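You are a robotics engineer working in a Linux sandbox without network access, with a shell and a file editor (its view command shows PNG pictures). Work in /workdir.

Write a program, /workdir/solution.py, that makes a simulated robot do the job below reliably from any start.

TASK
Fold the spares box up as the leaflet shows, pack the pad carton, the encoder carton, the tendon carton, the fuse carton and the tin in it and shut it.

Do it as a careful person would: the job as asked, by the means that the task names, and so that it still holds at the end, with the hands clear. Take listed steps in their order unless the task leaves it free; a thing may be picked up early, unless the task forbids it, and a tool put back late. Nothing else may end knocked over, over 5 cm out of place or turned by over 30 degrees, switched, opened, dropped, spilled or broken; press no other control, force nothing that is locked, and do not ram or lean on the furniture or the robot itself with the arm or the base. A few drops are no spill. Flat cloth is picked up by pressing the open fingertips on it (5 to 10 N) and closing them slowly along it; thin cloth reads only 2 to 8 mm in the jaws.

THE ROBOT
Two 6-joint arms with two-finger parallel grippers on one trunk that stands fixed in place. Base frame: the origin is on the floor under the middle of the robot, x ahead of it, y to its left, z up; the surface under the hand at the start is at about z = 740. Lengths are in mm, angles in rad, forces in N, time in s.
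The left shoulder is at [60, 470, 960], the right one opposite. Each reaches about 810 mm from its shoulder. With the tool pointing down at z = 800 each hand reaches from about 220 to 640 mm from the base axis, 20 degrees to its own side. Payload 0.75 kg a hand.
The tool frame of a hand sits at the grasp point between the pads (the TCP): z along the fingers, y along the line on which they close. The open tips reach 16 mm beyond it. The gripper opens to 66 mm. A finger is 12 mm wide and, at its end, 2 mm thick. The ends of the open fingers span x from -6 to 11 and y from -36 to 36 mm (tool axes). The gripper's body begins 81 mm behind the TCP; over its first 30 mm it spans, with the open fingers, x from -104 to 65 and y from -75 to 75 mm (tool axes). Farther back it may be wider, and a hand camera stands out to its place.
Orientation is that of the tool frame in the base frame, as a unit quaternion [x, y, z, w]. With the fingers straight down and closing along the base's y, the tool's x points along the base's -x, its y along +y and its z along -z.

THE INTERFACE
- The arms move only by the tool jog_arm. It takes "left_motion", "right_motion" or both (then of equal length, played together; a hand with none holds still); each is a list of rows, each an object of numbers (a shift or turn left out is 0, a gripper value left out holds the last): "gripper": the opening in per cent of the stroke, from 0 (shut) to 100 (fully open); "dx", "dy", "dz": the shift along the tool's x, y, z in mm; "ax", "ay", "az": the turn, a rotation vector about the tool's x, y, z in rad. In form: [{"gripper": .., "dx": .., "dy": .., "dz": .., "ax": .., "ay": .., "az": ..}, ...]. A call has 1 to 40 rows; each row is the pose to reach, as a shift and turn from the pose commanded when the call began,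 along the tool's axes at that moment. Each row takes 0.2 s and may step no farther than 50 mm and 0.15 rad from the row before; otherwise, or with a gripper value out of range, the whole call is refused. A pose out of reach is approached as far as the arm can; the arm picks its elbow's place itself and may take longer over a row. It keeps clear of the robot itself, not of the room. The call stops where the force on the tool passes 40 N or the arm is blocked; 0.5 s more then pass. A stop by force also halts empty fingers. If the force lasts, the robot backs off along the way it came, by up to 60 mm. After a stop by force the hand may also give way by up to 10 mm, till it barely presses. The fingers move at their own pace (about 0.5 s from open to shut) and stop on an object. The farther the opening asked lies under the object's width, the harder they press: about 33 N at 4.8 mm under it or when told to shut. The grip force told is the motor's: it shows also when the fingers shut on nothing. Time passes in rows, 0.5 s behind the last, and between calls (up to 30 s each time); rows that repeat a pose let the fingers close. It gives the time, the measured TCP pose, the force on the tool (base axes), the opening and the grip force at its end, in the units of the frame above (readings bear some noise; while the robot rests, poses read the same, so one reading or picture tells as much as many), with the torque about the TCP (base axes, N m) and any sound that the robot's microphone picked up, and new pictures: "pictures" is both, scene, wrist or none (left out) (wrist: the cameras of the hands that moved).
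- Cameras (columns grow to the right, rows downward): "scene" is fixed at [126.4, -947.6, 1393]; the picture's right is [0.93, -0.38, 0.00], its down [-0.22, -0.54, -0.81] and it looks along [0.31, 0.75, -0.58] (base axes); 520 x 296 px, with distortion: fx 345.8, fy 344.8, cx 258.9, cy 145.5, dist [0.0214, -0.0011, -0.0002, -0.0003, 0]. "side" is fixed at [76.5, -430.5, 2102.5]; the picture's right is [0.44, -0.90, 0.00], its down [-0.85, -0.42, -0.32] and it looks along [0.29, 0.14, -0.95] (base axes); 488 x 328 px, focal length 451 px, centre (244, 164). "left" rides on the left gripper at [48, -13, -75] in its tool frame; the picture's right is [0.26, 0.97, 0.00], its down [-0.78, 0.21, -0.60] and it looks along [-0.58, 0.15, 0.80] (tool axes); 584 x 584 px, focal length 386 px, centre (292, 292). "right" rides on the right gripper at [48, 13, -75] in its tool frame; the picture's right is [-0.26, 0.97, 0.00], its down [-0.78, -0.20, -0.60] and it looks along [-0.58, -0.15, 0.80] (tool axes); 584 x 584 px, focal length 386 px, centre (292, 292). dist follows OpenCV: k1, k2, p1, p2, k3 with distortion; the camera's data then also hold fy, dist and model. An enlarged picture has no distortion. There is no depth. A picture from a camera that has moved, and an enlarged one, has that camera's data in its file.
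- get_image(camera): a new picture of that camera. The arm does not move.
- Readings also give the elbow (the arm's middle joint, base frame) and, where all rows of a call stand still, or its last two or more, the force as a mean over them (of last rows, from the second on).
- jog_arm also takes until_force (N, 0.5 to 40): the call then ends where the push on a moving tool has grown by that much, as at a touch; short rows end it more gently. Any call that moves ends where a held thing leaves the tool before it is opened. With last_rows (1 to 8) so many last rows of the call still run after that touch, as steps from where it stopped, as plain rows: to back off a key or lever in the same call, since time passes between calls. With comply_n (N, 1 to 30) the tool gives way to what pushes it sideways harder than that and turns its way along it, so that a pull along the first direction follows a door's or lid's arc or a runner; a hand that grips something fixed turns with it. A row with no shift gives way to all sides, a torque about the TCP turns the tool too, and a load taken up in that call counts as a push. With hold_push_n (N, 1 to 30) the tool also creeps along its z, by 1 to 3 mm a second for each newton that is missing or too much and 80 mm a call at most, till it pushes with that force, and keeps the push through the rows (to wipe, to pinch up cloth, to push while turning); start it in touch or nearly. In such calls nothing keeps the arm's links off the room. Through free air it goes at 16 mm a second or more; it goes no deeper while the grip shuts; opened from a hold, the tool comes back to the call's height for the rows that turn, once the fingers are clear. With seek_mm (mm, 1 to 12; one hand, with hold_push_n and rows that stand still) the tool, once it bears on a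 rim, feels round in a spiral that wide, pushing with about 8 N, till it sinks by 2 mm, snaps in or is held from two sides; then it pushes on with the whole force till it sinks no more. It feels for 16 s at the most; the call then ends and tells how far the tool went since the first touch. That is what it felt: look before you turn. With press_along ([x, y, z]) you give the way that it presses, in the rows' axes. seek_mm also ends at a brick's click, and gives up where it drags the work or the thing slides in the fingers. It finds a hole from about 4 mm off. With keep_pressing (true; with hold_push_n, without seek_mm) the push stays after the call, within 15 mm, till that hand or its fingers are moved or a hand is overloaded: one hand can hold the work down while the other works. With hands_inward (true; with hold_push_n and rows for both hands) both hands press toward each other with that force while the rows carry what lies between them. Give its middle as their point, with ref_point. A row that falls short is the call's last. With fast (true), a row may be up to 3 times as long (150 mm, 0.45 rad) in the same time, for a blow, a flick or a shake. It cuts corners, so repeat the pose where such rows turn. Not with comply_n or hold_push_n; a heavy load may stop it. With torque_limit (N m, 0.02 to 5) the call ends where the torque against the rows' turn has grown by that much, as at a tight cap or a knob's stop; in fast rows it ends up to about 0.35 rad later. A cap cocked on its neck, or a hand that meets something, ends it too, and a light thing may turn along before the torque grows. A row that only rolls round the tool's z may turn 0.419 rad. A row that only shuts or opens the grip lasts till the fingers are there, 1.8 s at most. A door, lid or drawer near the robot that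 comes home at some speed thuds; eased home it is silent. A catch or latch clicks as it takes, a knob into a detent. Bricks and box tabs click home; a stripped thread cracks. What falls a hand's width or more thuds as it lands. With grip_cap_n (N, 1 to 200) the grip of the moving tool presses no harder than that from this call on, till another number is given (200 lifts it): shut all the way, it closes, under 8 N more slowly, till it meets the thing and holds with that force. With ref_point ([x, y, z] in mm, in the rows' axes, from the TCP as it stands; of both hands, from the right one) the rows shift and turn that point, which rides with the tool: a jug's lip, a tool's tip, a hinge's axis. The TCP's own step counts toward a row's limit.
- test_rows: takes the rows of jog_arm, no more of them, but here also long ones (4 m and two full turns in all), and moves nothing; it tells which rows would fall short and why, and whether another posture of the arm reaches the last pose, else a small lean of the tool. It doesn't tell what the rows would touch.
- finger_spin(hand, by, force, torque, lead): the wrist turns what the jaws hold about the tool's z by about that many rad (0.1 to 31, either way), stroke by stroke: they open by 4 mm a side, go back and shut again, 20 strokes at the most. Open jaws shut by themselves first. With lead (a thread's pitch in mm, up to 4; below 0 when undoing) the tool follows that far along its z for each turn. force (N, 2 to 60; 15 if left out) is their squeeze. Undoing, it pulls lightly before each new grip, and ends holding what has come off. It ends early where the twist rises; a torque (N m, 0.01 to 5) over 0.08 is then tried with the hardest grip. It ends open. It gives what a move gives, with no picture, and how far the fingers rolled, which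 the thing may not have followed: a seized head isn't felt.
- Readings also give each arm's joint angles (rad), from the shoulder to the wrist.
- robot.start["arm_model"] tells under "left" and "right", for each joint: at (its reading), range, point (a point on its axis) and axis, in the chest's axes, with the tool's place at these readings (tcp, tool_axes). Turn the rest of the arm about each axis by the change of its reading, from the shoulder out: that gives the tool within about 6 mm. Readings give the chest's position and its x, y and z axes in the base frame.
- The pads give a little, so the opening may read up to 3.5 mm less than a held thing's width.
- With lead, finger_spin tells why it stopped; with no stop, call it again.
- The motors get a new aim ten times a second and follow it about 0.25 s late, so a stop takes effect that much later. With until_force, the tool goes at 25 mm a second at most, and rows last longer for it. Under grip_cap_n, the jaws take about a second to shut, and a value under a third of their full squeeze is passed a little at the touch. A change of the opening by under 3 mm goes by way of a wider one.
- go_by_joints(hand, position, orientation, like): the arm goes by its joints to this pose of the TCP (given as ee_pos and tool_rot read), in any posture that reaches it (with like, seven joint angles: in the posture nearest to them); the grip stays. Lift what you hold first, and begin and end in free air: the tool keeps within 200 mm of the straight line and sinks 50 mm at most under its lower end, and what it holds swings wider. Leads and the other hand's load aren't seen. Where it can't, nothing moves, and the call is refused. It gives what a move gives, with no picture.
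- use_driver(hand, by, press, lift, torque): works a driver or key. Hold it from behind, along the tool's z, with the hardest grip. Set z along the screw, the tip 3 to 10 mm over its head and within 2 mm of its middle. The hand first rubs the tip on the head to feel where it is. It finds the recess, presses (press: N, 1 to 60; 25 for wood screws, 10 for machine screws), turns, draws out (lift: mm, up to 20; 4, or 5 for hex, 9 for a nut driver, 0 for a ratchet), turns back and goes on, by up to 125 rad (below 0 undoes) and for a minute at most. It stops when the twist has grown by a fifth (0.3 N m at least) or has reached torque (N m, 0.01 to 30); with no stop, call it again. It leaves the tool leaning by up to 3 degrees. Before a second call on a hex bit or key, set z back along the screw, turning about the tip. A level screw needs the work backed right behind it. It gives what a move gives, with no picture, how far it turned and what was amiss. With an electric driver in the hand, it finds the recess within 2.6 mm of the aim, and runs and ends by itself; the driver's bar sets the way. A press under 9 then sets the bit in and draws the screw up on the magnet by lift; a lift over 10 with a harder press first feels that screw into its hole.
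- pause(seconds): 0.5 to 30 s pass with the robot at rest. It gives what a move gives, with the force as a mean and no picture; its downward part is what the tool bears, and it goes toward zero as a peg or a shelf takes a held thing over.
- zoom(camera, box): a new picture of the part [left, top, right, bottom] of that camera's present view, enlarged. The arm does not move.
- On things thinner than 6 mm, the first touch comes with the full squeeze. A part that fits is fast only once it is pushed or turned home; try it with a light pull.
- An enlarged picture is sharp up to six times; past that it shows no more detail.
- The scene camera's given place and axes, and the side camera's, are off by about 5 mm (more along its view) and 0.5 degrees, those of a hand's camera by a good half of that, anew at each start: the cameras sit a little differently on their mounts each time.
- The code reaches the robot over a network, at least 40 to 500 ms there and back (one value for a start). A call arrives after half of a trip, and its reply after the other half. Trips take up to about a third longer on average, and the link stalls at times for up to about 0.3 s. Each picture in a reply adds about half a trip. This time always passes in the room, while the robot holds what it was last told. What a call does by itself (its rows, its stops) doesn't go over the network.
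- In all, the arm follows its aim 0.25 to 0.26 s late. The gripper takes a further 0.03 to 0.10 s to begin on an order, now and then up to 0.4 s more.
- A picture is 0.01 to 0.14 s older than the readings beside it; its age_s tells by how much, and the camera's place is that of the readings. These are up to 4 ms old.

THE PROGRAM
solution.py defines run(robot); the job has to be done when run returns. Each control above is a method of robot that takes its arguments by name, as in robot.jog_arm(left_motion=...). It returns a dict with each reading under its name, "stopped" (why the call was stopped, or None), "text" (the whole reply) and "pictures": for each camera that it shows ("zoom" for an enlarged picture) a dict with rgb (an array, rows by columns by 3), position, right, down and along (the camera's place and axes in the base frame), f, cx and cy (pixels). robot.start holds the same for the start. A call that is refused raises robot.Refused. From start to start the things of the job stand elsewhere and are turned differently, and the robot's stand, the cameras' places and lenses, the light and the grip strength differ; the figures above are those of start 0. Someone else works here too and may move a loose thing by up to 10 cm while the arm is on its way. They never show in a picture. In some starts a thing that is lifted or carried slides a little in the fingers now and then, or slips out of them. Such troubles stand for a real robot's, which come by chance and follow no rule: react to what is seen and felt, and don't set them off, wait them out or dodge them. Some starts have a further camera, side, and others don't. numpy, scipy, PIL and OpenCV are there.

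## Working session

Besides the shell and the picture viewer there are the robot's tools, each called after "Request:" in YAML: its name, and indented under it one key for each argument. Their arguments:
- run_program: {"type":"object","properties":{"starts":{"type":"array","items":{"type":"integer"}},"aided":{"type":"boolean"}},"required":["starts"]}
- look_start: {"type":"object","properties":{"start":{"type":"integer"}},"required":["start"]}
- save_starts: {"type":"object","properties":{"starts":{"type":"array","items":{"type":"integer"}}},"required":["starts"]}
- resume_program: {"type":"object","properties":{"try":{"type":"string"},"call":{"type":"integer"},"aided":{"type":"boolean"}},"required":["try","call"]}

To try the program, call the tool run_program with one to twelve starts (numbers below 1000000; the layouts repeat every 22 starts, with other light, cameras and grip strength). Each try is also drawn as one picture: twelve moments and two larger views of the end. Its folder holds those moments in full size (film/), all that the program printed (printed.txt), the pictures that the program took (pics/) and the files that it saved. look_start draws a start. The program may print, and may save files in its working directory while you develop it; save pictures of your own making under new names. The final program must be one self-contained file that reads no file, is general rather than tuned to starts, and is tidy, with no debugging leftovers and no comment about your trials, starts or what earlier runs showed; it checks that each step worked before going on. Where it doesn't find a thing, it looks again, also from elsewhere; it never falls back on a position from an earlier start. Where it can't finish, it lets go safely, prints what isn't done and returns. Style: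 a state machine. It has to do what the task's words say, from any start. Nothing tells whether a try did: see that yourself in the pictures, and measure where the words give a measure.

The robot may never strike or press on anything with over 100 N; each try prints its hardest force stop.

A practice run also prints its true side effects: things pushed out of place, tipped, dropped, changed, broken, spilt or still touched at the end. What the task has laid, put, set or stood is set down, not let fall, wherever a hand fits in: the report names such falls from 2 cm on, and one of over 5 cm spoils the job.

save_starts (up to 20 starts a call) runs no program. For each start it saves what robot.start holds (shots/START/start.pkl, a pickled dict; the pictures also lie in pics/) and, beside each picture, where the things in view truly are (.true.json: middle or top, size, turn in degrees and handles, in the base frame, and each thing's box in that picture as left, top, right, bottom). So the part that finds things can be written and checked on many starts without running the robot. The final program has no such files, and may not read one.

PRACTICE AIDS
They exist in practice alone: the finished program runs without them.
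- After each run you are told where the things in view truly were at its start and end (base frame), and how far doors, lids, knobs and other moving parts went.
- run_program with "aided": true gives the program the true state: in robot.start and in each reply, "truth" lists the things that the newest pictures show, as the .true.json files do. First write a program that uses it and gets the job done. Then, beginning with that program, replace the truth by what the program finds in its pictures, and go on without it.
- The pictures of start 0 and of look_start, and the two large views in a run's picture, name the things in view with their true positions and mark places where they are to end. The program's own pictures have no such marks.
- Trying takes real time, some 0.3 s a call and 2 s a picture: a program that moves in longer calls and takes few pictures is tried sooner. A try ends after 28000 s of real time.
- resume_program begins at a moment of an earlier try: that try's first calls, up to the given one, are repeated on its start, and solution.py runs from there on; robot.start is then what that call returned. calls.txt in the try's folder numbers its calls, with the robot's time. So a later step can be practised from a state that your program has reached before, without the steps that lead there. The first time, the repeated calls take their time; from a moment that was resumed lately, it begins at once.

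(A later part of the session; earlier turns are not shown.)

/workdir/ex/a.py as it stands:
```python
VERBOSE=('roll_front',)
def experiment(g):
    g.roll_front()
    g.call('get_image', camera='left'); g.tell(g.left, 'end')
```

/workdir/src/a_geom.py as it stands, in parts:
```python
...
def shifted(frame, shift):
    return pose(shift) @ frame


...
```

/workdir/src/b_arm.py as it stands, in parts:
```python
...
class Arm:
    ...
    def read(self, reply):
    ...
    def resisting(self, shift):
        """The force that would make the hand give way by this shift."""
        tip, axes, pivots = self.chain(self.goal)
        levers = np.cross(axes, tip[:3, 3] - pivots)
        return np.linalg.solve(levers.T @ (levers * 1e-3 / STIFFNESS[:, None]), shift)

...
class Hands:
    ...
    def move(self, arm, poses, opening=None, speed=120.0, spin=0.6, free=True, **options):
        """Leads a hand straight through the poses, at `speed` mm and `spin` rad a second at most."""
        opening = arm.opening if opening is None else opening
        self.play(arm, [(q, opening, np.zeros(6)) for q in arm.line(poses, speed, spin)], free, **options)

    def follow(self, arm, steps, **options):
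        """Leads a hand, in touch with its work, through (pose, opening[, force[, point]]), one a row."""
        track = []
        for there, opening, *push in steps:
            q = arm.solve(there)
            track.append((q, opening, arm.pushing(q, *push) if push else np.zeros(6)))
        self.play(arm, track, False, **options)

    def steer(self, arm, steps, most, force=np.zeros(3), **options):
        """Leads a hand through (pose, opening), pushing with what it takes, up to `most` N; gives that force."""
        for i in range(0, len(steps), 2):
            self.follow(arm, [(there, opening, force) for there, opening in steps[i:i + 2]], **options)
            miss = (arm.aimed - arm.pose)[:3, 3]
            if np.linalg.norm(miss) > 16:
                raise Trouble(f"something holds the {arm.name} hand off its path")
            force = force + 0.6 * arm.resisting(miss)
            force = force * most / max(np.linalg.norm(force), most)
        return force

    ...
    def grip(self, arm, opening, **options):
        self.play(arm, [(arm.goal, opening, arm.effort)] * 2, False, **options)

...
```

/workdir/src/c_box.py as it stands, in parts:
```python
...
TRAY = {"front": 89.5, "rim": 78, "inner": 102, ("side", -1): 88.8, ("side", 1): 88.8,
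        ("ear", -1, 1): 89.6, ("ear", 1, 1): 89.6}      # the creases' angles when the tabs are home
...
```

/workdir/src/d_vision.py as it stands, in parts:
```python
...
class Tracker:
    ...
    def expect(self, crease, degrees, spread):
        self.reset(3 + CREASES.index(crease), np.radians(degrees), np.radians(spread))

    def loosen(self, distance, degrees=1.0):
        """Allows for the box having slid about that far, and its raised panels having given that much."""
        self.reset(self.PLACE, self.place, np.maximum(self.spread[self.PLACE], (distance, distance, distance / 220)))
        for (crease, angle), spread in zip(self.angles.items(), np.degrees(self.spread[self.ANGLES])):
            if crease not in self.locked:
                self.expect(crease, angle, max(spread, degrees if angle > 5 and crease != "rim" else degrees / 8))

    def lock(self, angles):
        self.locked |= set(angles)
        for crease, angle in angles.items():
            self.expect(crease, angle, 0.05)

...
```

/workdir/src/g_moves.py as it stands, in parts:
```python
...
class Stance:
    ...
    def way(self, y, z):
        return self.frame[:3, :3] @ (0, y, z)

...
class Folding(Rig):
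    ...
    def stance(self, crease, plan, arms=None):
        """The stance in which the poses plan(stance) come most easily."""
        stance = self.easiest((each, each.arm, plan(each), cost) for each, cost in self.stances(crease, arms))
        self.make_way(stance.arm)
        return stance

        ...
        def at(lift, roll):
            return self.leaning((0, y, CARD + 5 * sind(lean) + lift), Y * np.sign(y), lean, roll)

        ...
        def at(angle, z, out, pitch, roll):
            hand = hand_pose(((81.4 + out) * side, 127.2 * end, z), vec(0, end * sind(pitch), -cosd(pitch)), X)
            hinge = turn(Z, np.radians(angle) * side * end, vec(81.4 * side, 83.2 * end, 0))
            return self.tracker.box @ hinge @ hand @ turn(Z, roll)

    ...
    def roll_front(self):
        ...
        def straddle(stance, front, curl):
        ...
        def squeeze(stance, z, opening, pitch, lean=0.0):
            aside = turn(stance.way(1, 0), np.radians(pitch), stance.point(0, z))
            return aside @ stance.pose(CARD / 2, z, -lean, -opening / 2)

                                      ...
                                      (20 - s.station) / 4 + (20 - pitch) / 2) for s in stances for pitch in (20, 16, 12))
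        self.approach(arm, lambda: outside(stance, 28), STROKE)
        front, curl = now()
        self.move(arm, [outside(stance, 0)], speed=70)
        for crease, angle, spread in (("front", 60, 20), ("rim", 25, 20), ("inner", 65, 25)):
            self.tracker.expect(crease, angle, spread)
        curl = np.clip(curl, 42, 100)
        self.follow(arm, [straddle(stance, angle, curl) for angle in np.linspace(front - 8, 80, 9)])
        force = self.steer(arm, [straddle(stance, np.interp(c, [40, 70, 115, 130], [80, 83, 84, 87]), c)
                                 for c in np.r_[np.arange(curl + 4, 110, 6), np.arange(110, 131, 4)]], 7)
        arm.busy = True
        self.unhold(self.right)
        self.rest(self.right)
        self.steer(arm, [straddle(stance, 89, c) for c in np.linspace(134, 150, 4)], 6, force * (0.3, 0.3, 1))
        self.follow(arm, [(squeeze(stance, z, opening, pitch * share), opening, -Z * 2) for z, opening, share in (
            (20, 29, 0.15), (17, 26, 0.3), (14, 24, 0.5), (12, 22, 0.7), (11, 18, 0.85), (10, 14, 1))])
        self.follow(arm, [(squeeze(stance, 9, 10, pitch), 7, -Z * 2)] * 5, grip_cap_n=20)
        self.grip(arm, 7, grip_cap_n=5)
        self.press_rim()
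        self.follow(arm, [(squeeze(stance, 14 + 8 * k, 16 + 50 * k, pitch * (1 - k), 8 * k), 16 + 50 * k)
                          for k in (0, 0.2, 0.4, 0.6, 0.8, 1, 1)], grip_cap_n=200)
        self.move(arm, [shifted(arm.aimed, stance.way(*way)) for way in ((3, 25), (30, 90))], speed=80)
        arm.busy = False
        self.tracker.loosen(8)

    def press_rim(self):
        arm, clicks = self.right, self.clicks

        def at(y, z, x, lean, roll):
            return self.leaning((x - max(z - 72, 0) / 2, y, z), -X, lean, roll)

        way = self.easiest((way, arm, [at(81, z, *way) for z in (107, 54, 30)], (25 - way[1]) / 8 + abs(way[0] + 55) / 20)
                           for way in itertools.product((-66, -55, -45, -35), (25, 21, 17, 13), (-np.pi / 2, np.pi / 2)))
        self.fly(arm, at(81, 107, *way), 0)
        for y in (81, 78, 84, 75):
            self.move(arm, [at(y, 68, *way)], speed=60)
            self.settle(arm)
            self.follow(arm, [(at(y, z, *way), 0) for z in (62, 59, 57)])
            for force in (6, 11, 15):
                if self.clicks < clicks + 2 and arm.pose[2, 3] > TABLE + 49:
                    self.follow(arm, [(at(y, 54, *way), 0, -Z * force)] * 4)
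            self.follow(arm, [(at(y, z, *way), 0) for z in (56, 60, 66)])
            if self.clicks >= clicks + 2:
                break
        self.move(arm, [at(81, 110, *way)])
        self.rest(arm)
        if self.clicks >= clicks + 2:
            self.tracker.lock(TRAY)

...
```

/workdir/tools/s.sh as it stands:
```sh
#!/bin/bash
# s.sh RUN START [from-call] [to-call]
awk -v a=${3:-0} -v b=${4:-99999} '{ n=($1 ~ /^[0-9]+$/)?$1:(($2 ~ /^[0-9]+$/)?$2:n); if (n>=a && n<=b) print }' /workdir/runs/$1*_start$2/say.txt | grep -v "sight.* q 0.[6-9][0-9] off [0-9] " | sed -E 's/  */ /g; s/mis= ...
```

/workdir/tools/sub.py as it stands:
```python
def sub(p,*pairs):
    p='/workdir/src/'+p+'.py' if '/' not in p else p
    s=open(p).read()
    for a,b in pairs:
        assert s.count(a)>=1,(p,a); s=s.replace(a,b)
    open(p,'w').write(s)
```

```bash
cd /workdir; W=220 tools/s.sh 083 2 | cut -c1-220
```

```text
334 t=659 front roll_front
 stance l front 20 0 20
 335 l free at [20.9 190.1 86.7] d [0.9 -2.4 0.1] w=65.9/66 g=0 | s+=83 s-=80 inner=21.7 rim=11.4 front=41.8 [356, -38]
 336 look l box [356.3 -32.8 0.7] err [0.3 5.2 0.7] front=44(42) rim=-0(11) inner=31(22) s+=83 s-=79 e--=91(86)
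 337 l free at [19.6 170.6 38.] d [-0.4 -1.7 -1.4] w=65.9/66 g=0.1 | s+=83 s-=80 inner=21.7 rim=11.4 front=41.8 [356, -38]
 338 l at [22.8 104.9 62.6] d [2.8 2.2 0.3] w=65.8/66 g=0 | s+=83 s-=80 inner=26.3 rim=14 front=78 [356, -38]
 F [0. 0. 0.]
 339 l at [22.8 96.6 59.8] d [2.8 0.3 0.7] w=65.8/66 g=0.1 | s-=80 inner=30.8 rim=16.3 front=80.8 [356, -38]
 F [-0.9 0.8 0.5]
 340 l at [21.5 92.3 54.9] d [1.5 3.2 0.5] w=66.1/66 g=0.1 | s-=80 inner=38.1 rim=20 front=80.4 [356, -38]
 F [0.3 -2. -1.4]
 341 l at [21.8 80.5 51.] d [1.8 -3.1 2.6] w=66.1/66 g=0.4 | s-=80 inner=38.5 rim=20.3 front=88.8 [356, -38]
 F [-1.2 0.5 -0.6]
 342 l at [19.4 80.1 45.2] d [-0.6 3.1 0.5] w=58.1/57 g=2.3 | s-=80 inner=49 rim=25.7 front=87.1 [356, -38]
 F [1. -3.4 -3.3]
 343 l at [20.7 69.2 42.6] d [0.7 -3.6 1.8] w=49.3/49 g=0.1 | s-=80 inner=49.1 rim=32.9 front=92.1 e++=106 e-+=100 [356, -38]
 F [-0.5 -0.6 -2.]
 STOP 344 stopped in row 2 (left hand): the held thing left the tool; the commanded pose is now the [[2.9, -3.4, 0.5], [-2, -3, 1.7]]
 346 r at [-0.9 -43.7 3.4] d [-1.4 -3. -0.5] w=0/0 g=25.2 | s-=81 inner=64.4 rim=27.3 front=88.8 e-+=91 [356, -39]
 348 l at [21.9 73.8 38.4] d [1.9 0.9 0.8] w=44.5/44 g=2.9 | s-=81 inner=75.9 rim=28.1 front=85.7 [356, -39]
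 F [-0.5 -1. -2.5]
 349 l at [18.6 73.9 33.3] d [-1.4 0.6 -1.6] w=40.6/40 g=2.9 | s-=82 inner=92.7 rim=25.5 front=87.8 [356, -39]
 F [-0.3 -1.2 -2.2]
 350 l at [17.4 71.5 31.8] d [-2.6 -1.9 -0.4] w=36.1/36 g=1.1 | s-=83 inner=97 rim=26.6 front=88.6 [356, -39]
 F [-0.2 -0.5 -1.8]
 STOP 351 stopped in row 1 (left hand): the held thing left the tool; the commanded pose is now the [[-4.3, 3.9, 1.8], [-2.8, -3.2, 2.4]]
 STOP 352 stopped (left hand): the held thing left the tool; the commanded pose is now the measured [[-2, 3.3, -0.8], [-1.6, -1.5, 1.5]]
 353 r at [-1. -43.6 3.4] d [-1.6 -2.9 -0.4] w=0/0 g=25 | s-=84 inner=102.4 rim=25.4 front=88.7 [356, -39]
 355 l at [15.7 72. 29.8] d [-4.3 -1.7 -1.1] w=33.3/34 g=3.8 | s-=84 inner=107 rim=22.9 front=88.3 [356, -38]
 356 r [other w=36.7 g=1] at [1.3 -43.6 16.1] d [2.4 -0.1 8.5] w=0/0 g=24.1 | s-=84 inner=105.9 rim=23 front=88 [356, -38]
 357 r free [other w=33.2 g=3.3] at [0.9 -40.1 98.1] d [2. 3.4 10.5] w=0/0 g=24.7 | s+=85 s-=85 inner=109 rim=23.1 front=88.3 [356, -37]
 358 r free [other w=34 g=2.9] at [-32.5 -366.7 223.9] d [-1.8 0.1 3.9] w=0/0 g=25 | s+=85 s-=85 inner=109.7 rim=22.7 front=87.9 [356, -36]
 F [0.1 -0.1 -1.6]
 STOP 359 stopped in row 2 (left hand): the held thing left the tool; the commanded pose is now the [[10.3, -11.1, -1.8], [1.7, -0.5, 0.8]]
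 362 l at [18.1 77. 23.9] d [-1.9 2.6 -4.2] w=28.8/29 g=1.3 | s+=86 s-=86 inner=118.9 rim=24.2 front=89.5 [359, -34]
 F [0.4 -0.4 -0.4]
 363 l at [21.6 72.9 26.7] d [1.6 -3.3 1.1] w=24.4/24 g=4.2 | s+=86 s-=86 inner=123.2 rim=25.9 front=90 [363, -40, 743] 1
 STOP 364 stopped in row 7 (left hand): the held thing left the tool; the commanded pose is now the [[14.4, -15.4, 0.9], [0.6, 0.5, 0.1]]
 STOP 365 stopped (left hand): the held thing left the tool; the commanded pose is now the measured [[2.6, -2.7, -0.3], [1.3, -0.2, 0.6]]
 367 l at [20.9 80.8 10.1] d [0.9 -0. 0.1] w=14.4/14 g=2.3 | s+=88 s-=88 inner=121 rim=51.4 front=90.4 [363, -38]
 368 l at [20.9 82.2 8.7] d [0.9 -0.6 -0.3] w=8.2/7 g=20.2 | s+=88 s-=88 inner=120.6 rim=58.8 front=90.5 [363, -39]
 369 l at [20.7 82.6 8.7] d [0.7 -0.3 -0.3] w=8.2/7 g=20.2 | s+=88 s-=88 inner=120.3 rim=59.2 front=90.5 [363, -38]
 way (-45, 25, -1.5707963267948966)
 370 r free [other w=8.2 g=20.1] at [-59.1 86.4 112.7] d [3.4 5.4 5.7] w=0/0 g=25.2 | s+=88 s-=88 inner=119.8 rim=59.6 front=90.5 [363, -38]
 371 r free [other w=8.2 g=19.8] at [-40.9 83.1 73.9] d [4.1 2.1 5.9] w=0/0 g=25.1 | s+=88 s-=88 inner=119.8 rim=59.7 front=90.5 [363, -38]
 372 r free [other w=8.2 g=19.8] at [-43.9 80.6 68.6] d [1.1 -0.4 0.6] w=0/0 g=24.1 | s+=88 s-=88 inner=119.7 rim=59.7 front=90.5 [363, -38]
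 373 r [other w=8.2 g=19.9] at [-41.9 79.2 57.8] d [3.1 -1.8 0.8] w=0/0 g=24.9 | s+=88 s-=88 inner=119.7 rim=59.8 front=90.5 [363, -38]
 374 r [other w=8.2 g=20.4] at [-42.7 78.9 54.8] d [2.3 -2.1 0.8] w=0/0 g=24.5 | s+=88 s-=88 inner=119.3 rim=60.2 front=90.5 [363, -38, 742] 1
 375 r [other w=8.2 g=20.3] at [-42.6 78.8 54.7] d [2.4 -2.2 0.7] w=0/0 g=24.8 | s+=88 s-=88 inner=118.9 rim=60.6 front=90.5 [363, -38]
 376 r [other w=8.2 g=20.2] at [-42.5 78.5 54.7] d [2.5 -2.5 0.7] w=0/0 g=25 | s+=88 s-=88 inner=118.4 rim=61.1 front=90.5 [363, -38]
 377 r [other w=8.2 g=19.6] at [-42.7 80.9 66.9] d [2.3 -0.1 0.9] w=0/0 g=25 | s+=88 s-=88 inner=118.2 rim=61.4 front=90.4 [363, -38]
 378 r free [other w=8.2 g=19.6] at [-43.5 78.5 68.4] d [1.5 0.5 0.4] w=0/0 g=24.7 | s+=88 s-=88 inner=118.2 rim=61.4 front=90.4 [363, -38]
 379 r free [other w=8.2 g=19.8] at [-44.2 78.1 68.3] d [0.8 0.1 0.3] w=0/0 g=24.1 | s+=88 s-=88 inner=118.2 rim=61.4 front=90.4 [363, -38]
 380 r [other w=8.2 g=20.2] at [-43. 77.3 58.5] d [2. -0.7 1.5] w=0/0 g=24.6 | s+=88 s-=88 inner=118.2 rim=61.4 front=90.4 [363, -38]
 381 r [other w=8.2 g=20.4] at [-43.5 76.5 55.1] d [1.5 -1.5 1.1] w=0/0 g=24.8 | s+=88 s-=88 inner=117.9 rim=61.7 front=90.4 [363, -38]
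 382 r [other w=8.2 g=19.8] at [-43.4 76.4 55.] d [1.6 -1.6 1.] w=0/0 g=24.7 | s+=88 s-=88 inner=117.7 rim=61.9 front=90.4 [363, -38]
 383 r [other w=8.2 g=20.3] at [-43.3 76.3 55.] d [1.7 -1.7 1.] w=0/0 g=24.8 | s+=88 s-=88 inner=117.3 rim=62.3 front=90.4 [363, -38]
 384 r [other w=8.2 g=20.1] at [-43.3 78.7 67.5] d [1.7 0.7 1.5] w=0/0 g=24.9 | s+=88 s-=88 inner=117.1 rim=62.5 front=90.4 [363, -38]
 385 r free [other w=8.2 g=19.6] at [-42.3 83.4 69.3] d [2.7 -0.6 1.3] w=0/0 g=24.9 | s+=88 s-=88 inner=117.1 rim=62.5 front=90.4 [363, -38]
 386 r free [other w=8.2 g=19.9] at [-43.3 84.3 68.5] d [1.7 0.3 0.5] w=0/0 g=25.5 | s+=88 s-=88 inner=117.1 rim=62.5 front=90.4 [363, -38]
 387 r free [other w=8.2 g=19.6] at [-44.5 83.9 68.4] d [0.5 -0.1 0.4] w=0/0 g=25.1 | s+=88 s-=88 inner=117.1 rim=62.5 front=90.4 [363, -38]
 388 r [other w=8.2 g=20] at [-45.2 83.1 57.2] d [-0.2 -0.9 0.2] w=0/0 g=24.4 | s+=88 s-=88 inner=117.1 rim=62.5 front=90.4 [363, -38]
 389 r [other w=8.2 g=20.1] at [-45.4 82.2 54.9] d [-0.4 -1.8 0.9] w=0/0 g=24.6 | s+=88 s-=88 inner=117.1 rim=62.5 front=90.4 [363, -38]
 390 r [other w=8.2 g=20] at [-45.3 82.2 54.9] d [-0.3 -1.8 0.9] w=0/0 g=25 | s+=88 s-=88 inner=116.9 rim=62.8 front=90.4 [363, -38]
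 391 r [other w=8.2 g=19.7] at [-45.3 82.1 54.8] d [-0.3 -1.9 0.8] w=0/0 g=24.9 | s+=88 s-=88 inner=116.5 rim=63.2 front=90.3 [363, -38]
 392 r [other w=8.2 g=20.3] at [-47.4 84.6 67.8] d [-2.4 0.6 1.8] w=0/0 g=24.9 | s+=88 s-=88 inner=116.3 rim=63.4 front=90.3 [363, -38]
 393 r free [other w=8.2 g=20] at [-46.8 75.2 68.2] d [-1.8 0.2 0.2] w=0/0 g=25 | s+=88 s-=88 inner=116.3 rim=63.4 front=90.3 [363, -38]
 394 r free [other w=8.2 g=19.3] at [-45.7 74.6 69.2] d [-0.7 -0.4 1.2] w=0/0 g=25.5 | s+=88 s-=88 inner=116.3 rim=63.4 front=90.3 [363, -38]
 395 r [other w=8.2 g=19.1] at [-44.1 74.4 59.] d [0.9 -0.6 2.] w=0/0 g=24.4 | s+=88 s-=88 inner=116.3 rim=63.4 front=90.3 [363, -38]
 396 r [other w=8.2 g=20.2] at [-44.4 73.1 54.8] d [0.6 -1.9 0.8] w=0/0 g=25.6 | s+=88 s-=88 inner=116.3 rim=63.4 front=90.3 [363, -38]
 397 r [other w=8.2 g=20] at [-44.3 73.1 54.8] d [0.7 -1.9 0.8] w=0/0 g=25.2 | s+=88 s-=88 inner=116.2 rim=63.6 front=90.3 [363, -38]
 398 r [other w=8.2 g=20.3] at [-44.2 73. 54.7] d [0.8 -2. 0.7] w=0/0 g=25 | s+=88 s-=88 inner=115.6 rim=64.2 front=90.3 [363, -38]
 399 r [other w=8.2 g=20.1] at [-44.2 73.6 66.3] d [0.8 -1.4 0.3] w=0/0 g=24.9 | s+=88 s-=88 inner=115.3 rim=64.5 front=90.3 [363, -38]
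 400 r free [other w=8.2 g=20.2] at [-66.4 80.5 110.1] d [-2.4 -0.5 0.1] w=0/0 g=24.9 | s+=88 s-=88 inner=115.3 rim=64.5 front=90.3 [363, -38]
 401 r free [other w=8.2 g=19.9] at [-32.1 -366.1 219.7] d [-1.4 0.8 -0.3] w=0/0 g=24.4 | s+=88 s-=88 inner=115.3 rim=64.5 front=90.3 [363, -38]
 402 l at [17.8 55.5 24.8] d [-2.2 0.3 -1.8] w=65.6/66 g=0 | s+=84 s-=82 inner=72.3 rim=36.5 front=53.9 [359, -63]
 403 l free at [19.5 84.7 115.9] d [-0.5 -0.5 -0.7] w=65.6/66 g=0.1 | s+=84 s-=82 inner=72.1 rim=36.5 front=51.6 [359, -65]
 404 l end at [19.5 84.7 115.9] d [-0.5 -0.5 -0.7] w=65.6/66 g=0.1 | s+=84 s-=82 inner=72.1 rim=36.5 front=51.6 [359, -65]
END 404 front t=754 real=150 cpu=2 box [356.3 -32.8 0.7] err [-2.7 32.2 -1.3] front=60~20(52) rim=25~20(36) inner=65~25(72) s+=83 s-=79(82) e--=91
```

```bash
cd /workdir
python3 - <<'E'
exec(open('/workdir/tools/sub.py').read())
sub('b_arm',('''    def steer(self, arm, steps, most, force=np.zeros(3), **options):''','''    def steer(self, arm, steps, most, force, gain=0.6):'''),
 ('''steps[i:i + 2]], **options)''','''steps[i:i + 2]])'''),
 ('force + 0.6 * arm.resisting(miss)','force + gain * arm.resisting(miss)'))
sub('g_moves',('''        force = self.steer(arm, [straddle(stance, np.interp(c, [40, 70, 115, 130], [80, 83, 84, 87]), c)
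                                 for c in np.r_[np.arange(curl + 4, 110, 6), np.arange(110, 131, 4)]], 7)
''','''        over = [straddle(stance, np.interp(c, [40, 70, 115, 130], [80, 83, 84, 87]), c)
                for c in np.r_[np.arange(curl + 4, 110, 6), np.arange(110, 131, 4)]]
        force = self.steer(arm, over, 7, stance.way(-0.8, -1.2), 0.3)
'''),
('''np.linspace(134, 150, 4)], 6, force * (0.3, 0.3, 1))''','''np.linspace(134, 150, 4)], 6, force * (0.3, 0.3, 1), 0.3)'''),
('''        self.grip(arm, 7, grip_cap_n=5)
        self.press_rim()
        self.follow(arm, [(squeeze(stance, 14 + 8 * k, 16 + 50 * k, pitch * (1 - k), 8 * k), 16 + 50 * k)
                          for k in (0, 0.2, 0.4, 0.6, 0.8, 1, 1)], grip_cap_n=200)
        self.move(arm, [shifted(arm.aimed, stance.way(*way)) for way in ((3, 25), (30, 90))], speed=80)
        arm.busy = False
        self.tracker.loosen(8)
''','''        locked = self.press_rim()
        self.follow(arm, [(shifted(squeeze(stance, 14 + 8 * k, 16 + 50 * k, pitch * (1 - k), 8 * k), stance.way(2 + 28 * k, 0)),
                           16 + 50 * k) for k in (0, 0.2, 0.4, 0.6, 0.8, 1, 1)], grip_cap_n=200)
        self.move(arm, [shifted(arm.aimed, stance.way(*way)) for way in ((3, 25), (10, 90))], speed=80)
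        arm.busy = False
        self.tracker.loosen(8)
        if locked:
            self.tracker.lock(TRAY)
        else:
            for crease, angle, spread in (("front", 52, 6), ("rim", 36, 4), ("inner", 73, 6)):
                self.tracker.expect(crease, angle, spread)
'''),
('''        for y in (81, 78, 84, 75):
            self.move(arm, [at(y, 68, *way)], speed=60)
''','''        for y, squeeze in ((81, 4), (78, 6), (84, 3), (80, 9)):
            self.grip(self.left, 12)
            self.grip(self.left, 7, grip_cap_n=squeeze)
            self.move(arm, [at(y, 68, *way)], speed=60)
'''),
('''        if self.clicks >= clicks + 2:
            self.tracker.lock(TRAY)
''','''        return self.clicks >= clicks + 2
'''),
('''    def press_rim(self):
''','''    def press_rim(self):
        """Presses on the front wall's top while the left jaws hold it lightly; tells whether both tabs clicked."""
'''))
E
grep -n "def lock" -A12 src/d_vision.py; grep -n "def expect" -B1 -A22 src/d_vision.py; ./b ex/a.py 082_start2 334
```

```text
204:    def lock(self, angles):
205-        self.locked |= set(angles)
206-        for crease, angle in angles.items():
207-            self.expect(crease, angle, 0.05)
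208-
209-    def fix_rig(self):
210-        """Takes the joints' zeros and the cameras' mounts as known from now on."""
211-        self.reset(self.RIG, self.x[self.RIG], self.spread[self.RIG] / 100)
212-
213-    def aim(self, view):
214-        """Sets the view's camera where the filter has it."""
215-        mount = self.x[self.MOUNT[view.camera]] + self.x[self.SHAKE]
216-        nominal = view.arm.fk(view.motors + self.x[self.ZERO[view.camera]]) @ view.mount if view.arm else view.given
193-
194:    def expect(self, crease, degrees, spread):
195-        self.reset(3 + CREASES.index(crease), np.radians(degrees), np.radians(spread))
196-
197-    def loosen(self, distance, degrees=1.0):
198-        """Allows for the box having slid about that far, and its raised panels having given that much."""
199-        self.reset(self.PLACE, self.place, np.maximum(self.spread[self.PLACE], (distance, distance, distance / 220)))
200-        for (crease, angle), spread in zip(self.angles.items(), np.degrees(self.spread[self.ANGLES])):
201-            if crease not in self.locked:
202-                self.expect(crease, angle, max(spread, degrees if angle > 5 and crease != "rim" else degrees / 8))
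203-
204-    def lock(self, angles):
205-        self.locked |= set(angles)
206-        for crease, angle in angles.items():
207-            self.expect(crease, angle, 0.05)
208-
209-    def fix_rig(self):
210-        """Takes the joints' zeros and the cameras' mounts as known from now on."""
211-        self.reset(self.RIG, self.x[self.RIG], self.spread[self.RIG] / 100)
212-
213-    def aim(self, view):
214-        """Sets the view's camera where the filter has it."""
215-        mount = self.x[self.MOUNT[view.camera]] + self.x[self.SHAKE]
216-        nominal = view.arm.fk(view.motors + self.x[self.ZERO[view.camera]]) @ view.mount if view.arm else view.given
2347 lines
```

Request:
resume_program:
  try: "082_start2"
  call: 334
  aided: true

```text
start 2: the program ran to its end; ended at 728 s after 46 calls; force stops 0; side effects: none; picture: runs/084_start2/film.png
truly, at the start (base frame, mm): spares box middle [433.0, -151.0, 741.0], turned 176.0 degrees; pad carton middle [326.0, 60.0, 749.0], turned 157.0 degrees; spares box inside top [433.0, -153.0, 743.0], turned 176.0 degrees; encoder carton middle [505.0, 153.0, 750.0], turned 67.0 degrees; tendon carton middle [325.0, 253.0, 749.0], turned 34.0 degrees; fuse carton middle [578.0, 156.0, 749.0], turned -41.0 degrees; tin middle [371.0, 163.0, 749.0], turned -116.0 degrees; spares box right side middle [326.0, -143.0, 741.0], turned to -0.0 degrees (shut 90.0, open 0.0); spares box right front ear middle [335.0, -31.0, 741.0], turned to -0.0 degrees (shut 90.0, open 0.0); spares box front wall middle [441.0, -39.0, 741.0], turned to -0.0 degrees (shut 90.0, open 0.0); spares box right back ear middle [318.0, -255.0, 741.0], turned to 0.0 degrees (shut 90.0, open 0.0); spares box wall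 top middle [444.0, -11.0, 741.0], turned to -0.0 degrees (shut 90.0, open 0.0); spares box inner wall middle [446.0, 18.0, 741.0], turned to -0.0 degrees (shut 90.0, open 0.0); spares box back wall middle [424.0, -263.0, 741.0], turned to -0.0 degrees (shut 90.0, open 0.0); spares box left side middle [540.0, -160.0, 741.0], turned to -0.0 degrees (shut 90.0, open 0.0); spares box left front ear middle [548.0, -47.0, 741.0], turned to -0.0 degrees (shut 90.0, open 0.0)
truly, at the end (base frame, mm): spares box middle [363.0, -36.0, 742.0], turned -180.0 degrees; pad carton middle [497.0, 258.0, 749.0], turned 155.0 degrees; spares box inside top [363.0, -37.0, 743.0], turned -180.0 degrees; encoder carton middle [573.0, 303.0, 750.0], turned 44.0 degrees; tendon carton middle [325.0, 253.0, 749.0], turned 34.0 degrees; fuse carton middle [578.0, 156.0, 749.0], turned -41.0 degrees; tin middle [407.0, 244.0, 749.0], turned -116.0 degrees; spares box wall top middle [362.0, 48.0, 793.0], turned to 79.4 degrees (shut 90.0, open 0.0); spares box inner wall middle [362.0, 44.0, 769.0], turned to 99.7 degrees (shut 90.0, open 0.0); spares box front wall middle [362.0, 51.0, 767.0], turned to 89.5 degrees (shut 90.0, open 0.0); spares box right front ear middle [309.0, 47.0, 768.0], turned to 89.6 degrees (shut 90.0, open 0.0); spares box left side middle [445.0, -35.0, 767.0], turned to 88.8 degrees (shut 90.0, open 0.0); spares box right side middle [280.0, -36.0, 767.0], turned to 88.8 degrees (shut 90.0, open 0.0); spares box left back ear middle [417.0, -121.0, 768.0], turned to 84.4 degrees (shut 90.0, open 0.0); spares box right back ear middle [309.0, -122.0, 768.0], turned to 85.2 degrees (shut 90.0, open 0.0); spares box lid flap middle [364.0, -357.0, 742.0], turned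 to 0.0 degrees (shut 90.0, open 0.0)
truly, parts that move: spares box right side turns from 90 (shut) to 0 (open) degrees: -0 at the start, -0 to 88.8 on the way, 88.8 at the end; spares box right front ear turns from 90 (shut) to 0 (open) degrees: -0 at the start, -0 to 93.1 on the way, 89.6 at the end; spares box front wall turns from 90 (shut) to 0 (open) degrees: -0 at the start, -0 to 90.5 on the way, 89.5 at the end; spares box right back ear turns from 90 (shut) to 0 (open) degrees: 0 at the start, 0 to 86 on the way, 85.2 at the end; spares box wall top turns from 90 (shut) to 0 (open) degrees: -0 at the start, -0 to 80.4 on the way, 79.4 at the end; spares box inner wall turns from 90 (shut) to 0 (open) degrees: -0 at the start, -0 to 127.6 on the way, 99.7 at the end; spares box back wall turns from 90 (shut) to 0 (open) degrees: -0 at the start, -0 to 0.1 on the way, 0 at the end; spares box left side turns from 90 (shut) to 0 (open) degrees: -0 at the start, -0 to 88.8 on the way, 88.8 at the end
```

```bash
cd /workdir; W=220 tools/s.sh 084 2 | grep -v "held thing" | sed -E 's/ s[+-]=8[0-9]//g'| cut -c1-170
```

```text
334 t=659 front roll_front
 stance l front 20 0 20
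 335 l free at [20.5 189.9 87.2] d [0.5 -2.7 0.6] w=65.9/66 g=0 | inner=21.7 rim=11.4 front=41.8 [356, -38]
 336 look l box [355.8 -33.2 0.6] err [-0.2 4.8 0.6] front=44(42) rim=-0(11) inner=31(22) s-=79 e--=91(86)
 337 l free at [20.6 170.2 38.7] d [0.6 -2.1 -0.5] w=65.9/66 g=0.1 | inner=21.7 rim=11.4 front=41.8 [356, -38]
 338 l at [22.7 104.6 62.3] d [2.7 1.9 0.] w=65.9/66 g=0 | inner=29 rim=15.3 front=76.5 [356, -38]
 F [-0. -0.8 -1.2]
 339 l at [22.3 98.3 58.3] d [2.3 2. -0.7] w=66/66 g=1 | inner=35.6 rim=18.7 front=77.1 [356, -38]
 F [-0.2 -0.9 -1.1]
 340 l at [22. 89.6 54.9] d [2. 0.5 0.5] w=66/66 g=0.2 | inner=38.9 rim=20.4 front=81.3 [356, -38]
 F [-0.4 -0.8 -1.]
 341 l at [21. 83.1 50.1] d [1. -0.5 1.7] w=66/66 g=0.7 | inner=42.4 rim=22.2 front=85.3 [356, -38]
 F [-0.5 -0.8 -1.3]
 342 l at [20.6 77. 46.4] d [0.6 -0. 1.7] w=58/57 g=1.7 | inner=48.2 rim=25.2 front=87.7 [356, -38]
 F [-0.2 -1.2 -1.8]
 343 l at [20.1 71.3 42.9] d [0.1 -1.5 2.1] w=49.5/49 g=1.8 | inner=54.5 rim=29.8 front=89.8 e++=92 e-+=93 [356, -38]
 F [-0.2 -1.2 -2.1]
 344 l at [20.7 71.7 39.7] d [0.7 -1.2 2.1] w=44.2/44 g=2.1 | inner=69.4 rim=28.3 front=89.4 e++=91 e-+=92 [356, -38]
 F [-0.2 -1.1 -2.5]
 345 l at [17.3 70.6 35.5] d [-2.7 -2.6 0.6] w=41.6/40 g=4.6 | inner=86.2 rim=24.5 front=88.2 [356, -38]
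 F [-0.1 -0.8 -2.5]
 351 r at [0.1 -43.8 3.4] d [-1. -3.4 -0.4] w=0/0 g=24.5 | inner=102.8 rim=22 front=88.5 [357, -37]
 353 l at [17.4 72.6 30.5] d [-2.6 -0.8 -1.6] w=36.1/36 g=2.2 | inner=103.1 rim=21.8 front=88.1 [357, -37]
 F [-0. -0.6 -2.1]
 354 l at [16.7 74. 29.] d [-3.3 0.3 -1.8] w=34/34 g=1 | inner=107.8 rim=23.1 front=89 [357, -37]
 355 r [other w=34 g=1.4] at [-0.5 -46.4 7.] d [-0.6 -2.6 -0.4] w=0/0 g=24.6 | inner=107.7 rim=23.1 front=89 [357, -37]
 356 r free [other w=33.7 g=0.6] at [0.4 -45.3 89.6] d [0.3 -1.5 2.2] w=0/0 g=24.4 | inner=107.7 rim=23.2 front=89 [357, -37]
 357 r free [other w=34 g=0.7] at [-30.2 -366.9 222.9] d [-0.3 -0.4 2.9] w=0/0 g=24.9 | inner=107.8 rim=23.5 front=89 [357, -37]
 F [0.1 -0.3 -2.1]
 361 l at [15.5 76.7 26.3] d [-4.5 2.3 -1.7] w=28.6/29 g=1.2 | inner=117.7 rim=22.9 front=89.2 [358, -36]
 F [1.1 -1.4 -2.8]
 365 l at [21.3 75.2 23.8] d [1.3 -1. -1.8] w=22.3/24 g=7.2 | inner=127.6 rim=24.1 front=90.4 [363, -39]
 366 l at [20.1 81.6 8.8] d [0.1 0.7 -1.2] w=17.6/14 g=11.2 | inner=125.5 rim=42.3 front=90.5 [362, -36]
 367 l at [20.4 84.3 6.7] d [0.4 1.5 -2.3] w=8.3/7 g=10.9 | inner=120.9 rim=58.4 front=90.5 [363, -37]
 way (-45, 25, -1.5707963267948966)
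 368 r free [other w=8.3 g=10.9] at [-64.9 82.9 106.] d [-2.4 1.9 -1.] w=0/0 g=25 | inner=119.6 rim=59.9 front=90.5 [363, -37]
 369 l at [19.7 85.6 2.5] d [-0.3 2.7 -6.5] w=12/12 g=1.1 | inner=119.5 rim=56.3 front=90.4 [363, -34]
 370 l at [19.7 85.9 2.1] d [-0.3 3. -6.9] w=9.8/7 g=5.1 | inner=120.1 rim=57.9 front=90.5 [362, -35]
 371 r free [other w=9.8 g=5.4] at [-44.6 81. 68.7] d [0.4 -0. 0.7] w=0/0 g=25.1 | inner=120 rim=58.2 front=90.5 [362, -35]
 372 r [other w=9.7 g=5.7] at [-44.5 79.1 55.6] d [0.5 -1.9 -1.4] w=0/0 g=24.9 | inner=119.9 rim=58.3 front=90.5 [362, -35]
 373 r [other w=9.7 g=4.9] at [-44.2 78.9 55.] d [0.8 -2.1 1.] w=0/0 g=24.7 | inner=118.9 rim=59.7 front=90.4 [362, -35]
 374 heard: click, click
 374 r [other w=9.6 g=4.3] at [-44.2 77.9 52.9] d [0.8 -3.1 -1.1] w=0/0 g=24.8 | inner=99.6 rim=80.3 front=90 [362, -35]
 375 r [other w=9.6 g=4.4] at [-44.6 80. 64.4] d [0.4 -1. -1.6] w=0/0 g=24.8 | inner=99.6 rim=80.4 front=89.6 [362, -35]
 376 r free [other w=9.6 g=3.8] at [-66.6 82.3 109.2] d [-2.6 1.3 -0.8] w=0/0 g=25 | inner=99.6 rim=80.4 front=89.6 [362, -35]
 377 r free [other w=9.5 g=3.9] at [-34.2 -369.4 216.7] d [-4.3 -2.8 -3.3] w=0/0 g=25.2 | inner=99.6 rim=80.4 front=89.6 [362, -35]
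 378 l at [19.1 85.3 25.3] d [-0.9 0.1 -1.3] w=65.7/66 g=0.1 | inner=99.7 rim=79.4 front=89.5 [363, -36]
 379 l free at [21. 93.9 117.5] d [1. -1.3 0.9] w=65.7/66 g=0.1 | inner=99.7 rim=79.4 front=89.5 [363, -36]
 380 l end at [21. 93.9 117.5] d [1. -1.3 0.9] w=65.7/66 g=0.1 | inner=99.7 rim=79.4 front=89.5 [363, -36]
END 380 front t=727 real=115 cpu=2 box [355.8 -33.2 0.6] err [-7.2 2.8 0.6] front=90 rim=78 inner=102(100) e--=91(85)
```

```bash
cd /workdir && cat src/e_table.py; W=200 tools/s.sh 082 4 0 620 | grep -E "pad|TROUBLE|transfer" | head -50
```

```text
# ---------------------------------------------------------------- the table and the things to pack

class Item:
    """A thing to pack. Its frame lies under its middle, with x along its length."""

    def __init__(self, name, size, slot, colour):
        self.name, self.size, self.slot, self.colour = name, vec(*size), vec(*slot), colour
        self.round = name == "tin"
        self.radius = size[0] / 2 if self.round else np.hypot(*size[:2]) / 2
        self.place = None               # (x, y, yaw), once it is found
        self.base = 0.0                 # the height of what it lies on
        self.refuted = []               # places where it seemed to be but was not
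        self.packed = False
        if self.round:
            outline = [(cosd(a) / 2, sind(a) / 2) for a in range(0, 360, 30)]
        else:
            outline = list(itertools.product((-0.5, 0, 0.5), repeat=2))
        self.top = np.array([(x, y, 1.0) for x, y in outline]) * self.size

    def points(self, place=None):
        """Points of its top and bottom."""
        place = self.place if place is None else place
        return carry(on_table(place, self.base), np.vstack([self.top, self.top * (1, 1, 0)]))

    def find(self, view, centre, reach, step, allowed=None):
        """Looks for it within reach of the centre; gives its place and how well that matches (1 at best)."""
        evidence = self.colour(view) * 1.0 - view.ground
        matcher = Matcher([(view, evidence)], centre, self.radius + 65, reach, step)
        barred = 0 if allowed is None else np.where(allowed(matcher.places), 0, 1e9)
        trials = []
        for yaw in (0,) if self.round else np.arange(0, np.pi, step / 50):
            solid = self.points((*centre, yaw))[:len(self.top) if self.round else None]
            score, place = matcher.best(matcher.scores([solid], rim=int(np.ceil(9 / step))) - barred)
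            trials.append((score, *place, yaw))
        return vec(*max(trials)[1:]), max(trials)[0]

    def share(self, view, mask, place):
        """How much of its top, if it lay at the place, would be in the view's mask."""
        top = carry(on_table(place, self.base), self.top * (0.8, 0.8, 1))
        return np.mean(view.sample(mask * 1.0, view.project(top), 0))


def make_items():
    """Each with its length, width and height, its place (x, y, yaw) in the box, and its colour."""
    return [
        Item("pad carton", (62, 40, 19), (-33, -40, np.pi / 2), lambda v: (v.red > 0.35) & (v.yellow < 0.4)),
        Item("encoder carton", (48, 42, 20), (28, -50, np.pi / 2), lambda v: (v.red < -0.2) & (v.yellow < -0.33)),
        Item("tendon carton", (55, 36, 18), (-33, 33, np.pi / 2),
             lambda v: (v.red < -0.2) & (v.yellow > -0.2) & (v.yellow < 0.35)),
        Item("fuse carton", (50, 28, 18), (28, 43, 0), lambda v: (v.yellow > 0.4) & (v.red > 0.03)),
        Item("tin", (43, 43, 18), (28, 1, 0), lambda v: v.white),
    ]


class Table:
    """A map of the table top, gathered from pictures."""

    STEP = 5
    GRID = level_grid((475, -175), (325, 625), STEP)

    def __init__(self):
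        self.seen_bare, self.seen_white, self.covered = np.zeros((3, *self.GRID.shape[:2]), np.uint8)
        self.bare = self.known = self.seen_bare > 0
        self.clutter = np.zeros((0, 3))                         # points on what may stand to the right of the work
        self.front, self.end = 150.0, 450.0                     # x of its near edge, y of its left end
        self.foot = np.full(self.GRID.shape[1], 600.0)          # x of the leaflet's foot, for each y

    def note(self, view, box):
        for seen, mask in ((self.seen_bare, view.bare), (self.seen_white, view.white)):
            seen |= cv2.morphologyEx((view.plan(mask, self.GRID) > 0.7).astype(np.uint8), cv2.MORPH_OPEN, kernel(3))
        self.covered = self.footprint([box])
        _, parts = cv2.connectedComponents(self.seen_bare | cv2.dilate(self.covered, kernel(7)))
        self.bare = (self.seen_bare > 0) & (parts == np.median(parts[self.covered > 0]))
        x, y = self.GRID[..., 0], self.GRID[..., 1]
        self.front = np.percentile(np.where(self.bare, x, 400).min(axis=0)[np.abs(y[0] + 150) < 300], 10)
        self.end = np.percentile(np.where(self.bare, y, 0).max(axis=1)[np.abs(x[:, 0] - 430) < 170], 80)
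        sheet = cv2.morphologyEx(self.seen_white & ~self.bare & (x > 560) & (y < self.end), cv2.MORPH_CLOSE, kernel(3))
        _, parts, sizes, _ = cv2.connectedComponentsWithStats(sheet)
        self.foot = np.where((sheet > 0) & (sizes[parts, cv2.CC_STAT_AREA] > 150), x, 900).min(axis=0)
        self.known = cv2.morphologyEx(self.bare | self.covered, cv2.MORPH_CLOSE, kernel(15)) > 0
        unknown = (self.holds(self.GRID, 30) & (y < -440) & (x < 700) & ~self.known)[::4, ::4]
        self.clutter = np.vstack([self.GRID[::4, ::4][unknown] + Z * height for height in (30, 80)])

    def cells(self, points):
        """The rows and columns of the map that points lie in."""
        index = np.rint((np.asarray(points)[..., :2] - self.GRID[0, 0, :2]) / self.STEP).astype(int)
        return tuple(np.moveaxis(np.clip(index, 0, np.subtract(self.GRID.shape[:2], 1)), -1, 0))

    def paint(self, solids):
        mask = np.zeros(self.GRID.shape[:2], np.uint8)
        for points in solids:
            cv2.fillConvexPoly(mask, cv2.convexHull(np.column_stack(self.cells(points)[::-1]).astype(np.int32)), 1)
        return mask

    def footprint(self, boxes):
        """The cells that the flat blank covers in any of these poses."""
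        return self.paint([carry(box, panel[3]) for box in boxes for panel in PANELS.values()])

    def holds(self, points, margin=0.0):
        """Whether points lie over the table, in front of the leaflet."""
        x, y = points[..., 0], points[..., 1]
        return (x > self.front + margin) & (y < self.end - margin) & (x < self.foot[self.cells(points)[1]] - margin)

    def leaflet(self):
        """Points on the leaflet, which leans away from the robot."""
        feet = np.column_stack([self.foot, self.GRID[0, :, 1], np.full(len(self.foot), TABLE)])[::4]
        return np.vstack([feet[feet[:, 0] < 790] + (0.4 * z, 0, z) for z in range(0, 270, 22)])

    def room(self, taken):
        """Each cell's distance from the taken cells and from what is not known as table."""
        return distance_transform_edt((self.known > taken) & self.holds(self.GRID) & (self.GRID[..., 1] > -480)) * self.STEP
 spot pad 0.72 [292. 32.] [297, 30]
32 t=84 sides transfer l pad carton lean 0 [465. 310. 0.2] False
114 t=231 sides transfer l tin lean 20 [525. 235. 0.] False
578 t=1150 pack transfer l pad carton lean 20 [356.2 -81.2 -1.6] True
 TROUBLE 584 transfer the pad carton is not where it was
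596 t=1184 pack search pad carton
 spot pad 0.39 [423, 365]
 spot pad 0.31 [423, 365]
 spot pad 0.26 [423, 365]
 spot pad 0.39 [423, 365]
 spot pad 0.39 [423, 365]
 spot pad 0.17 [423, 365]
 spot pad 0.25 [423, 365]
 spot pad 0.39 [423, 365]
 spot pad 0.24 [423, 365]
 spot pad 0.29 [423, 365]
 spot pad 0.26 [423, 365]
 spot pad 0.40 [423, 365]
 spot pad 0.26 [423, 365]
 spot pad 0.17 [423, 365]
 spot pad 0.40 [423, 365]
 spot pad 0.31 [423, 365]
 spot pad 0.30 [423, 365]
 spot pad 0.26 [423, 365]
 spot pad 0.40 [423, 365]
 spot pad 0.32 [423, 365]
 spot pad 0.25 [423, 365]
```

View /workdir/runs/082_start4/film.png

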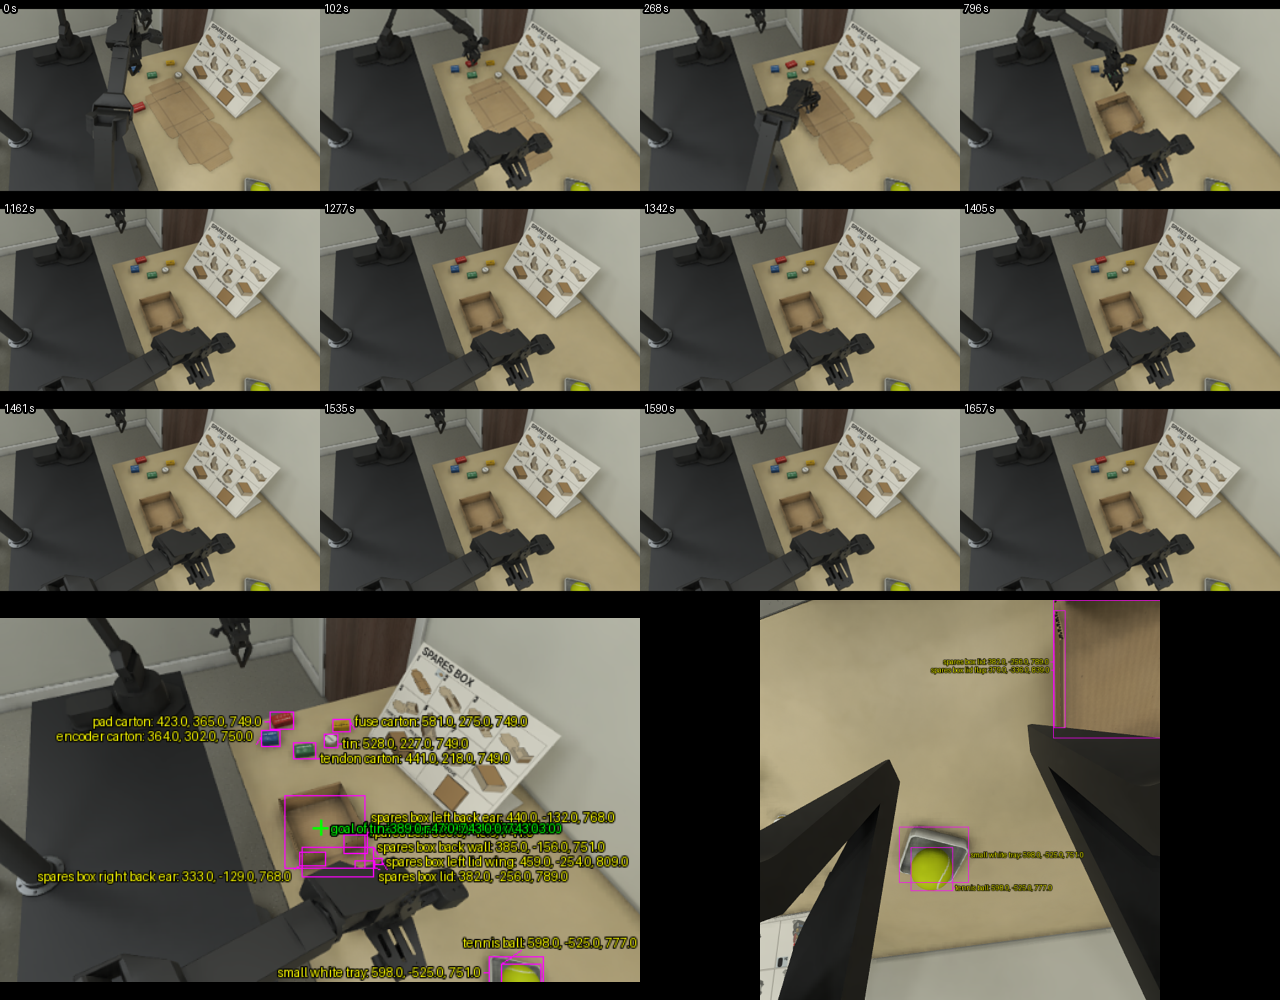

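```bash
cd /workdir && sed -n '/^578 t/,/^596 t/p' runs/082_start4/say.txt | cut -c1-200; ls runs/082_start4/pics | sed -n '1,400p' | awk -F_ '$1>=570 && $1<=600' | tr '\n' ' '; python3 - <<'E'
import pickle,glob
for f in sorted(glob.glob('/workdir/runs/082_start4/snap_*'))[::1]:
    d=pickle.load(open(f,'rb')); p=d['items'][0]
    print(f[-22:], None if p['place'] is None else p['place'].round(0), p['refuted'], end=' | ')
print(d['table']['end'], d['table']['front'])
E
```

```text
578 t=1150 pack transfer l pad carton lean 20 [356.2 -81.2  -1.6] True
   581 sight pad carton [463.8 308.2   9.6] q 0.70 off 2 err [-4.2  4.2] 2
  TROUBLE 584 transfer the pad carton is not where it was
584 t=1159 pack withdraw
585 t=1162 pack survey
   591 look srl mis=[0, 0, 0] box [389.4 -40.4  -1.7] err [0.4 4.6 0.3] front=90 rim=78(80) inner=102(99) back=19 flap=57 s+=89 e++=90 e+-=90~5 w+=90 s-=89 e-+=90 e--=87~5 w-=91
   594 look r mis=[0] box [389.3 -40.4  -1.7] err [0.3 4.6 0.3] front=90 rim=78(80) inner=102(99) back=19(22) flap=58 s+=89 e++=90 e+-=90~5(87) w+=91 s-=89 e-+=90 e--=88~5(86) w-=91
   595 look r mis=[0] box [389.4 -40.4  -1.7] err [0.4 4.6 0.3] front=89 rim=78(80) inner=102(99) back=19(22) flap=58 s+=89 e++=90 e+-=90~5(87) w+=91 s-=89 e-+=90 e--=88~5(86) w-=91
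   596 look r mis=[0] box [389.4 -40.5  -1.7] err [0.4 4.5 0.3] front=89 rim=78(80) inner=102(99) back=19(22) flap=58 s+=89 e++=90 e+-=90~5(87) w+=91 s-=89 e-+=90 e--=88~5(86) w-=91
596 t=1184 pack search pad carton
572_right.json 572_right.png 574_right.json 574_right.png 584_right.json 584_right.png 586_right.json 586_right.png 592_right.json 592_right.png 594_right.json 594_right.png snap_000_get_ready.pkl None [] | nap_032_fold_sides.pkl [292.  32.   0.] [] | nap_048_fold_sides.pkl [465. 310.   0.] [] | nap_063_fold_sides.pkl [465. 310.   0.] [] | nap_077_fold_sides.pkl [465. 310.   0.] [] | nap_088_fold_sides.pkl [465. 310.   0.] [] | nap_100_fold_sides.pkl [465. 310.   0.] [] | nap_114_fold_sides.pkl [465. 310.   0.] [] | nap_132_fold_sides.pkl [465. 310.   0.] [] | nap_146_fold_sides.pkl [465. 310.   0.] [] | nap_156_fold_sides.pkl [465. 310.   0.] [] | nap_168_fold_sides.pkl [465. 310.   0.] [] | nap_176_fold_sides.pkl [465. 310.   0.] [] | nap_189_fold_sides.pkl [465. 310.   0.] [] | nap_201_fold_sides.pkl [465. 310.   0.] [] | nap_214_fold_sides.pkl [465. 310.   0.] [] | snap_222_fold_ears.pkl [465. 310.   0.] [] | nap_222_fold_sides.pkl [465. 310.   0.] [] | snap_237_fold_ears.pkl [465. 310.   0.] [] | snap_248_fold_ears.pkl [465. 310.   0.] [] | snap_265_fold_ears.pkl [465. 310.   0.] [] | snap_276_fold_ears.pkl [465. 310.   0.] [] | nap_278_fold_front.pkl [465. 310.   0.] [] | nap_293_fold_front.pkl [465. 310.   0.] [] | nap_306_fold_front.pkl [465. 310.   0.] [] | nap_324_fold_front.pkl [465. 310.   0.] [] | nap_406_fold_front.pkl [465. 310.   0.] [] | nap_417_fold_front.pkl [465. 310.   0.] [] | nap_447_fold_front.pkl [465. 310.   0.] [] | 447_fold_lid_flaps.pkl [465. 310.   0.] [] | 458_fold_lid_flaps.pkl [465. 310.   0.] [] | 472_fold_lid_flaps.pkl [465.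 310.   0.] [] | 484_fold_lid_flaps.pkl [465. 310.   0.] [] | 496_fold_lid_flaps.pkl [465. 310.   0.] [] | 505_fold_lid_flaps.pkl [465. 310.   0.] [] | 517_fold_lid_flaps.pkl [465. 310.   0.] [] | 528_fold_lid_flaps.pkl [465. 310.   0.] [] | 536_fold_lid_flaps.pkl [465. 310.   0.] [] | 547_fold_lid_flaps.pkl [465. 310.   0.] [] | snap_559_fold_back.pkl [465. 310.   0.] [] | 559_fold_lid_flaps.pkl [465. 310.   0.] [] | snap_578_fold_back.pkl [465. 310.   0.] [] | art4/snap_578_pack.pkl [465. 310.   0.] [] | art4/snap_596_pack.pkl None [array([4.638e+02, 3.082e+02, 1.680e-01])] | art4/snap_648_pack.pkl None [array([4.638e+02, 3.082e+02, 1.680e-01])] | art4/snap_701_pack.pkl None [array([4.638e+02, 3.082e+02, 1.680e-01])] | art4/snap_753_pack.pkl None [array([4.638e+02, 3.082e+02, 1.680e-01])] | art4/snap_805_pack.pkl None [array([4.638e+02, 3.082e+02, 1.680e-01])] | art4/snap_857_pack.pkl None [array([4.638e+02, 3.082e+02, 1.680e-01])] | 405.0 245.0
```

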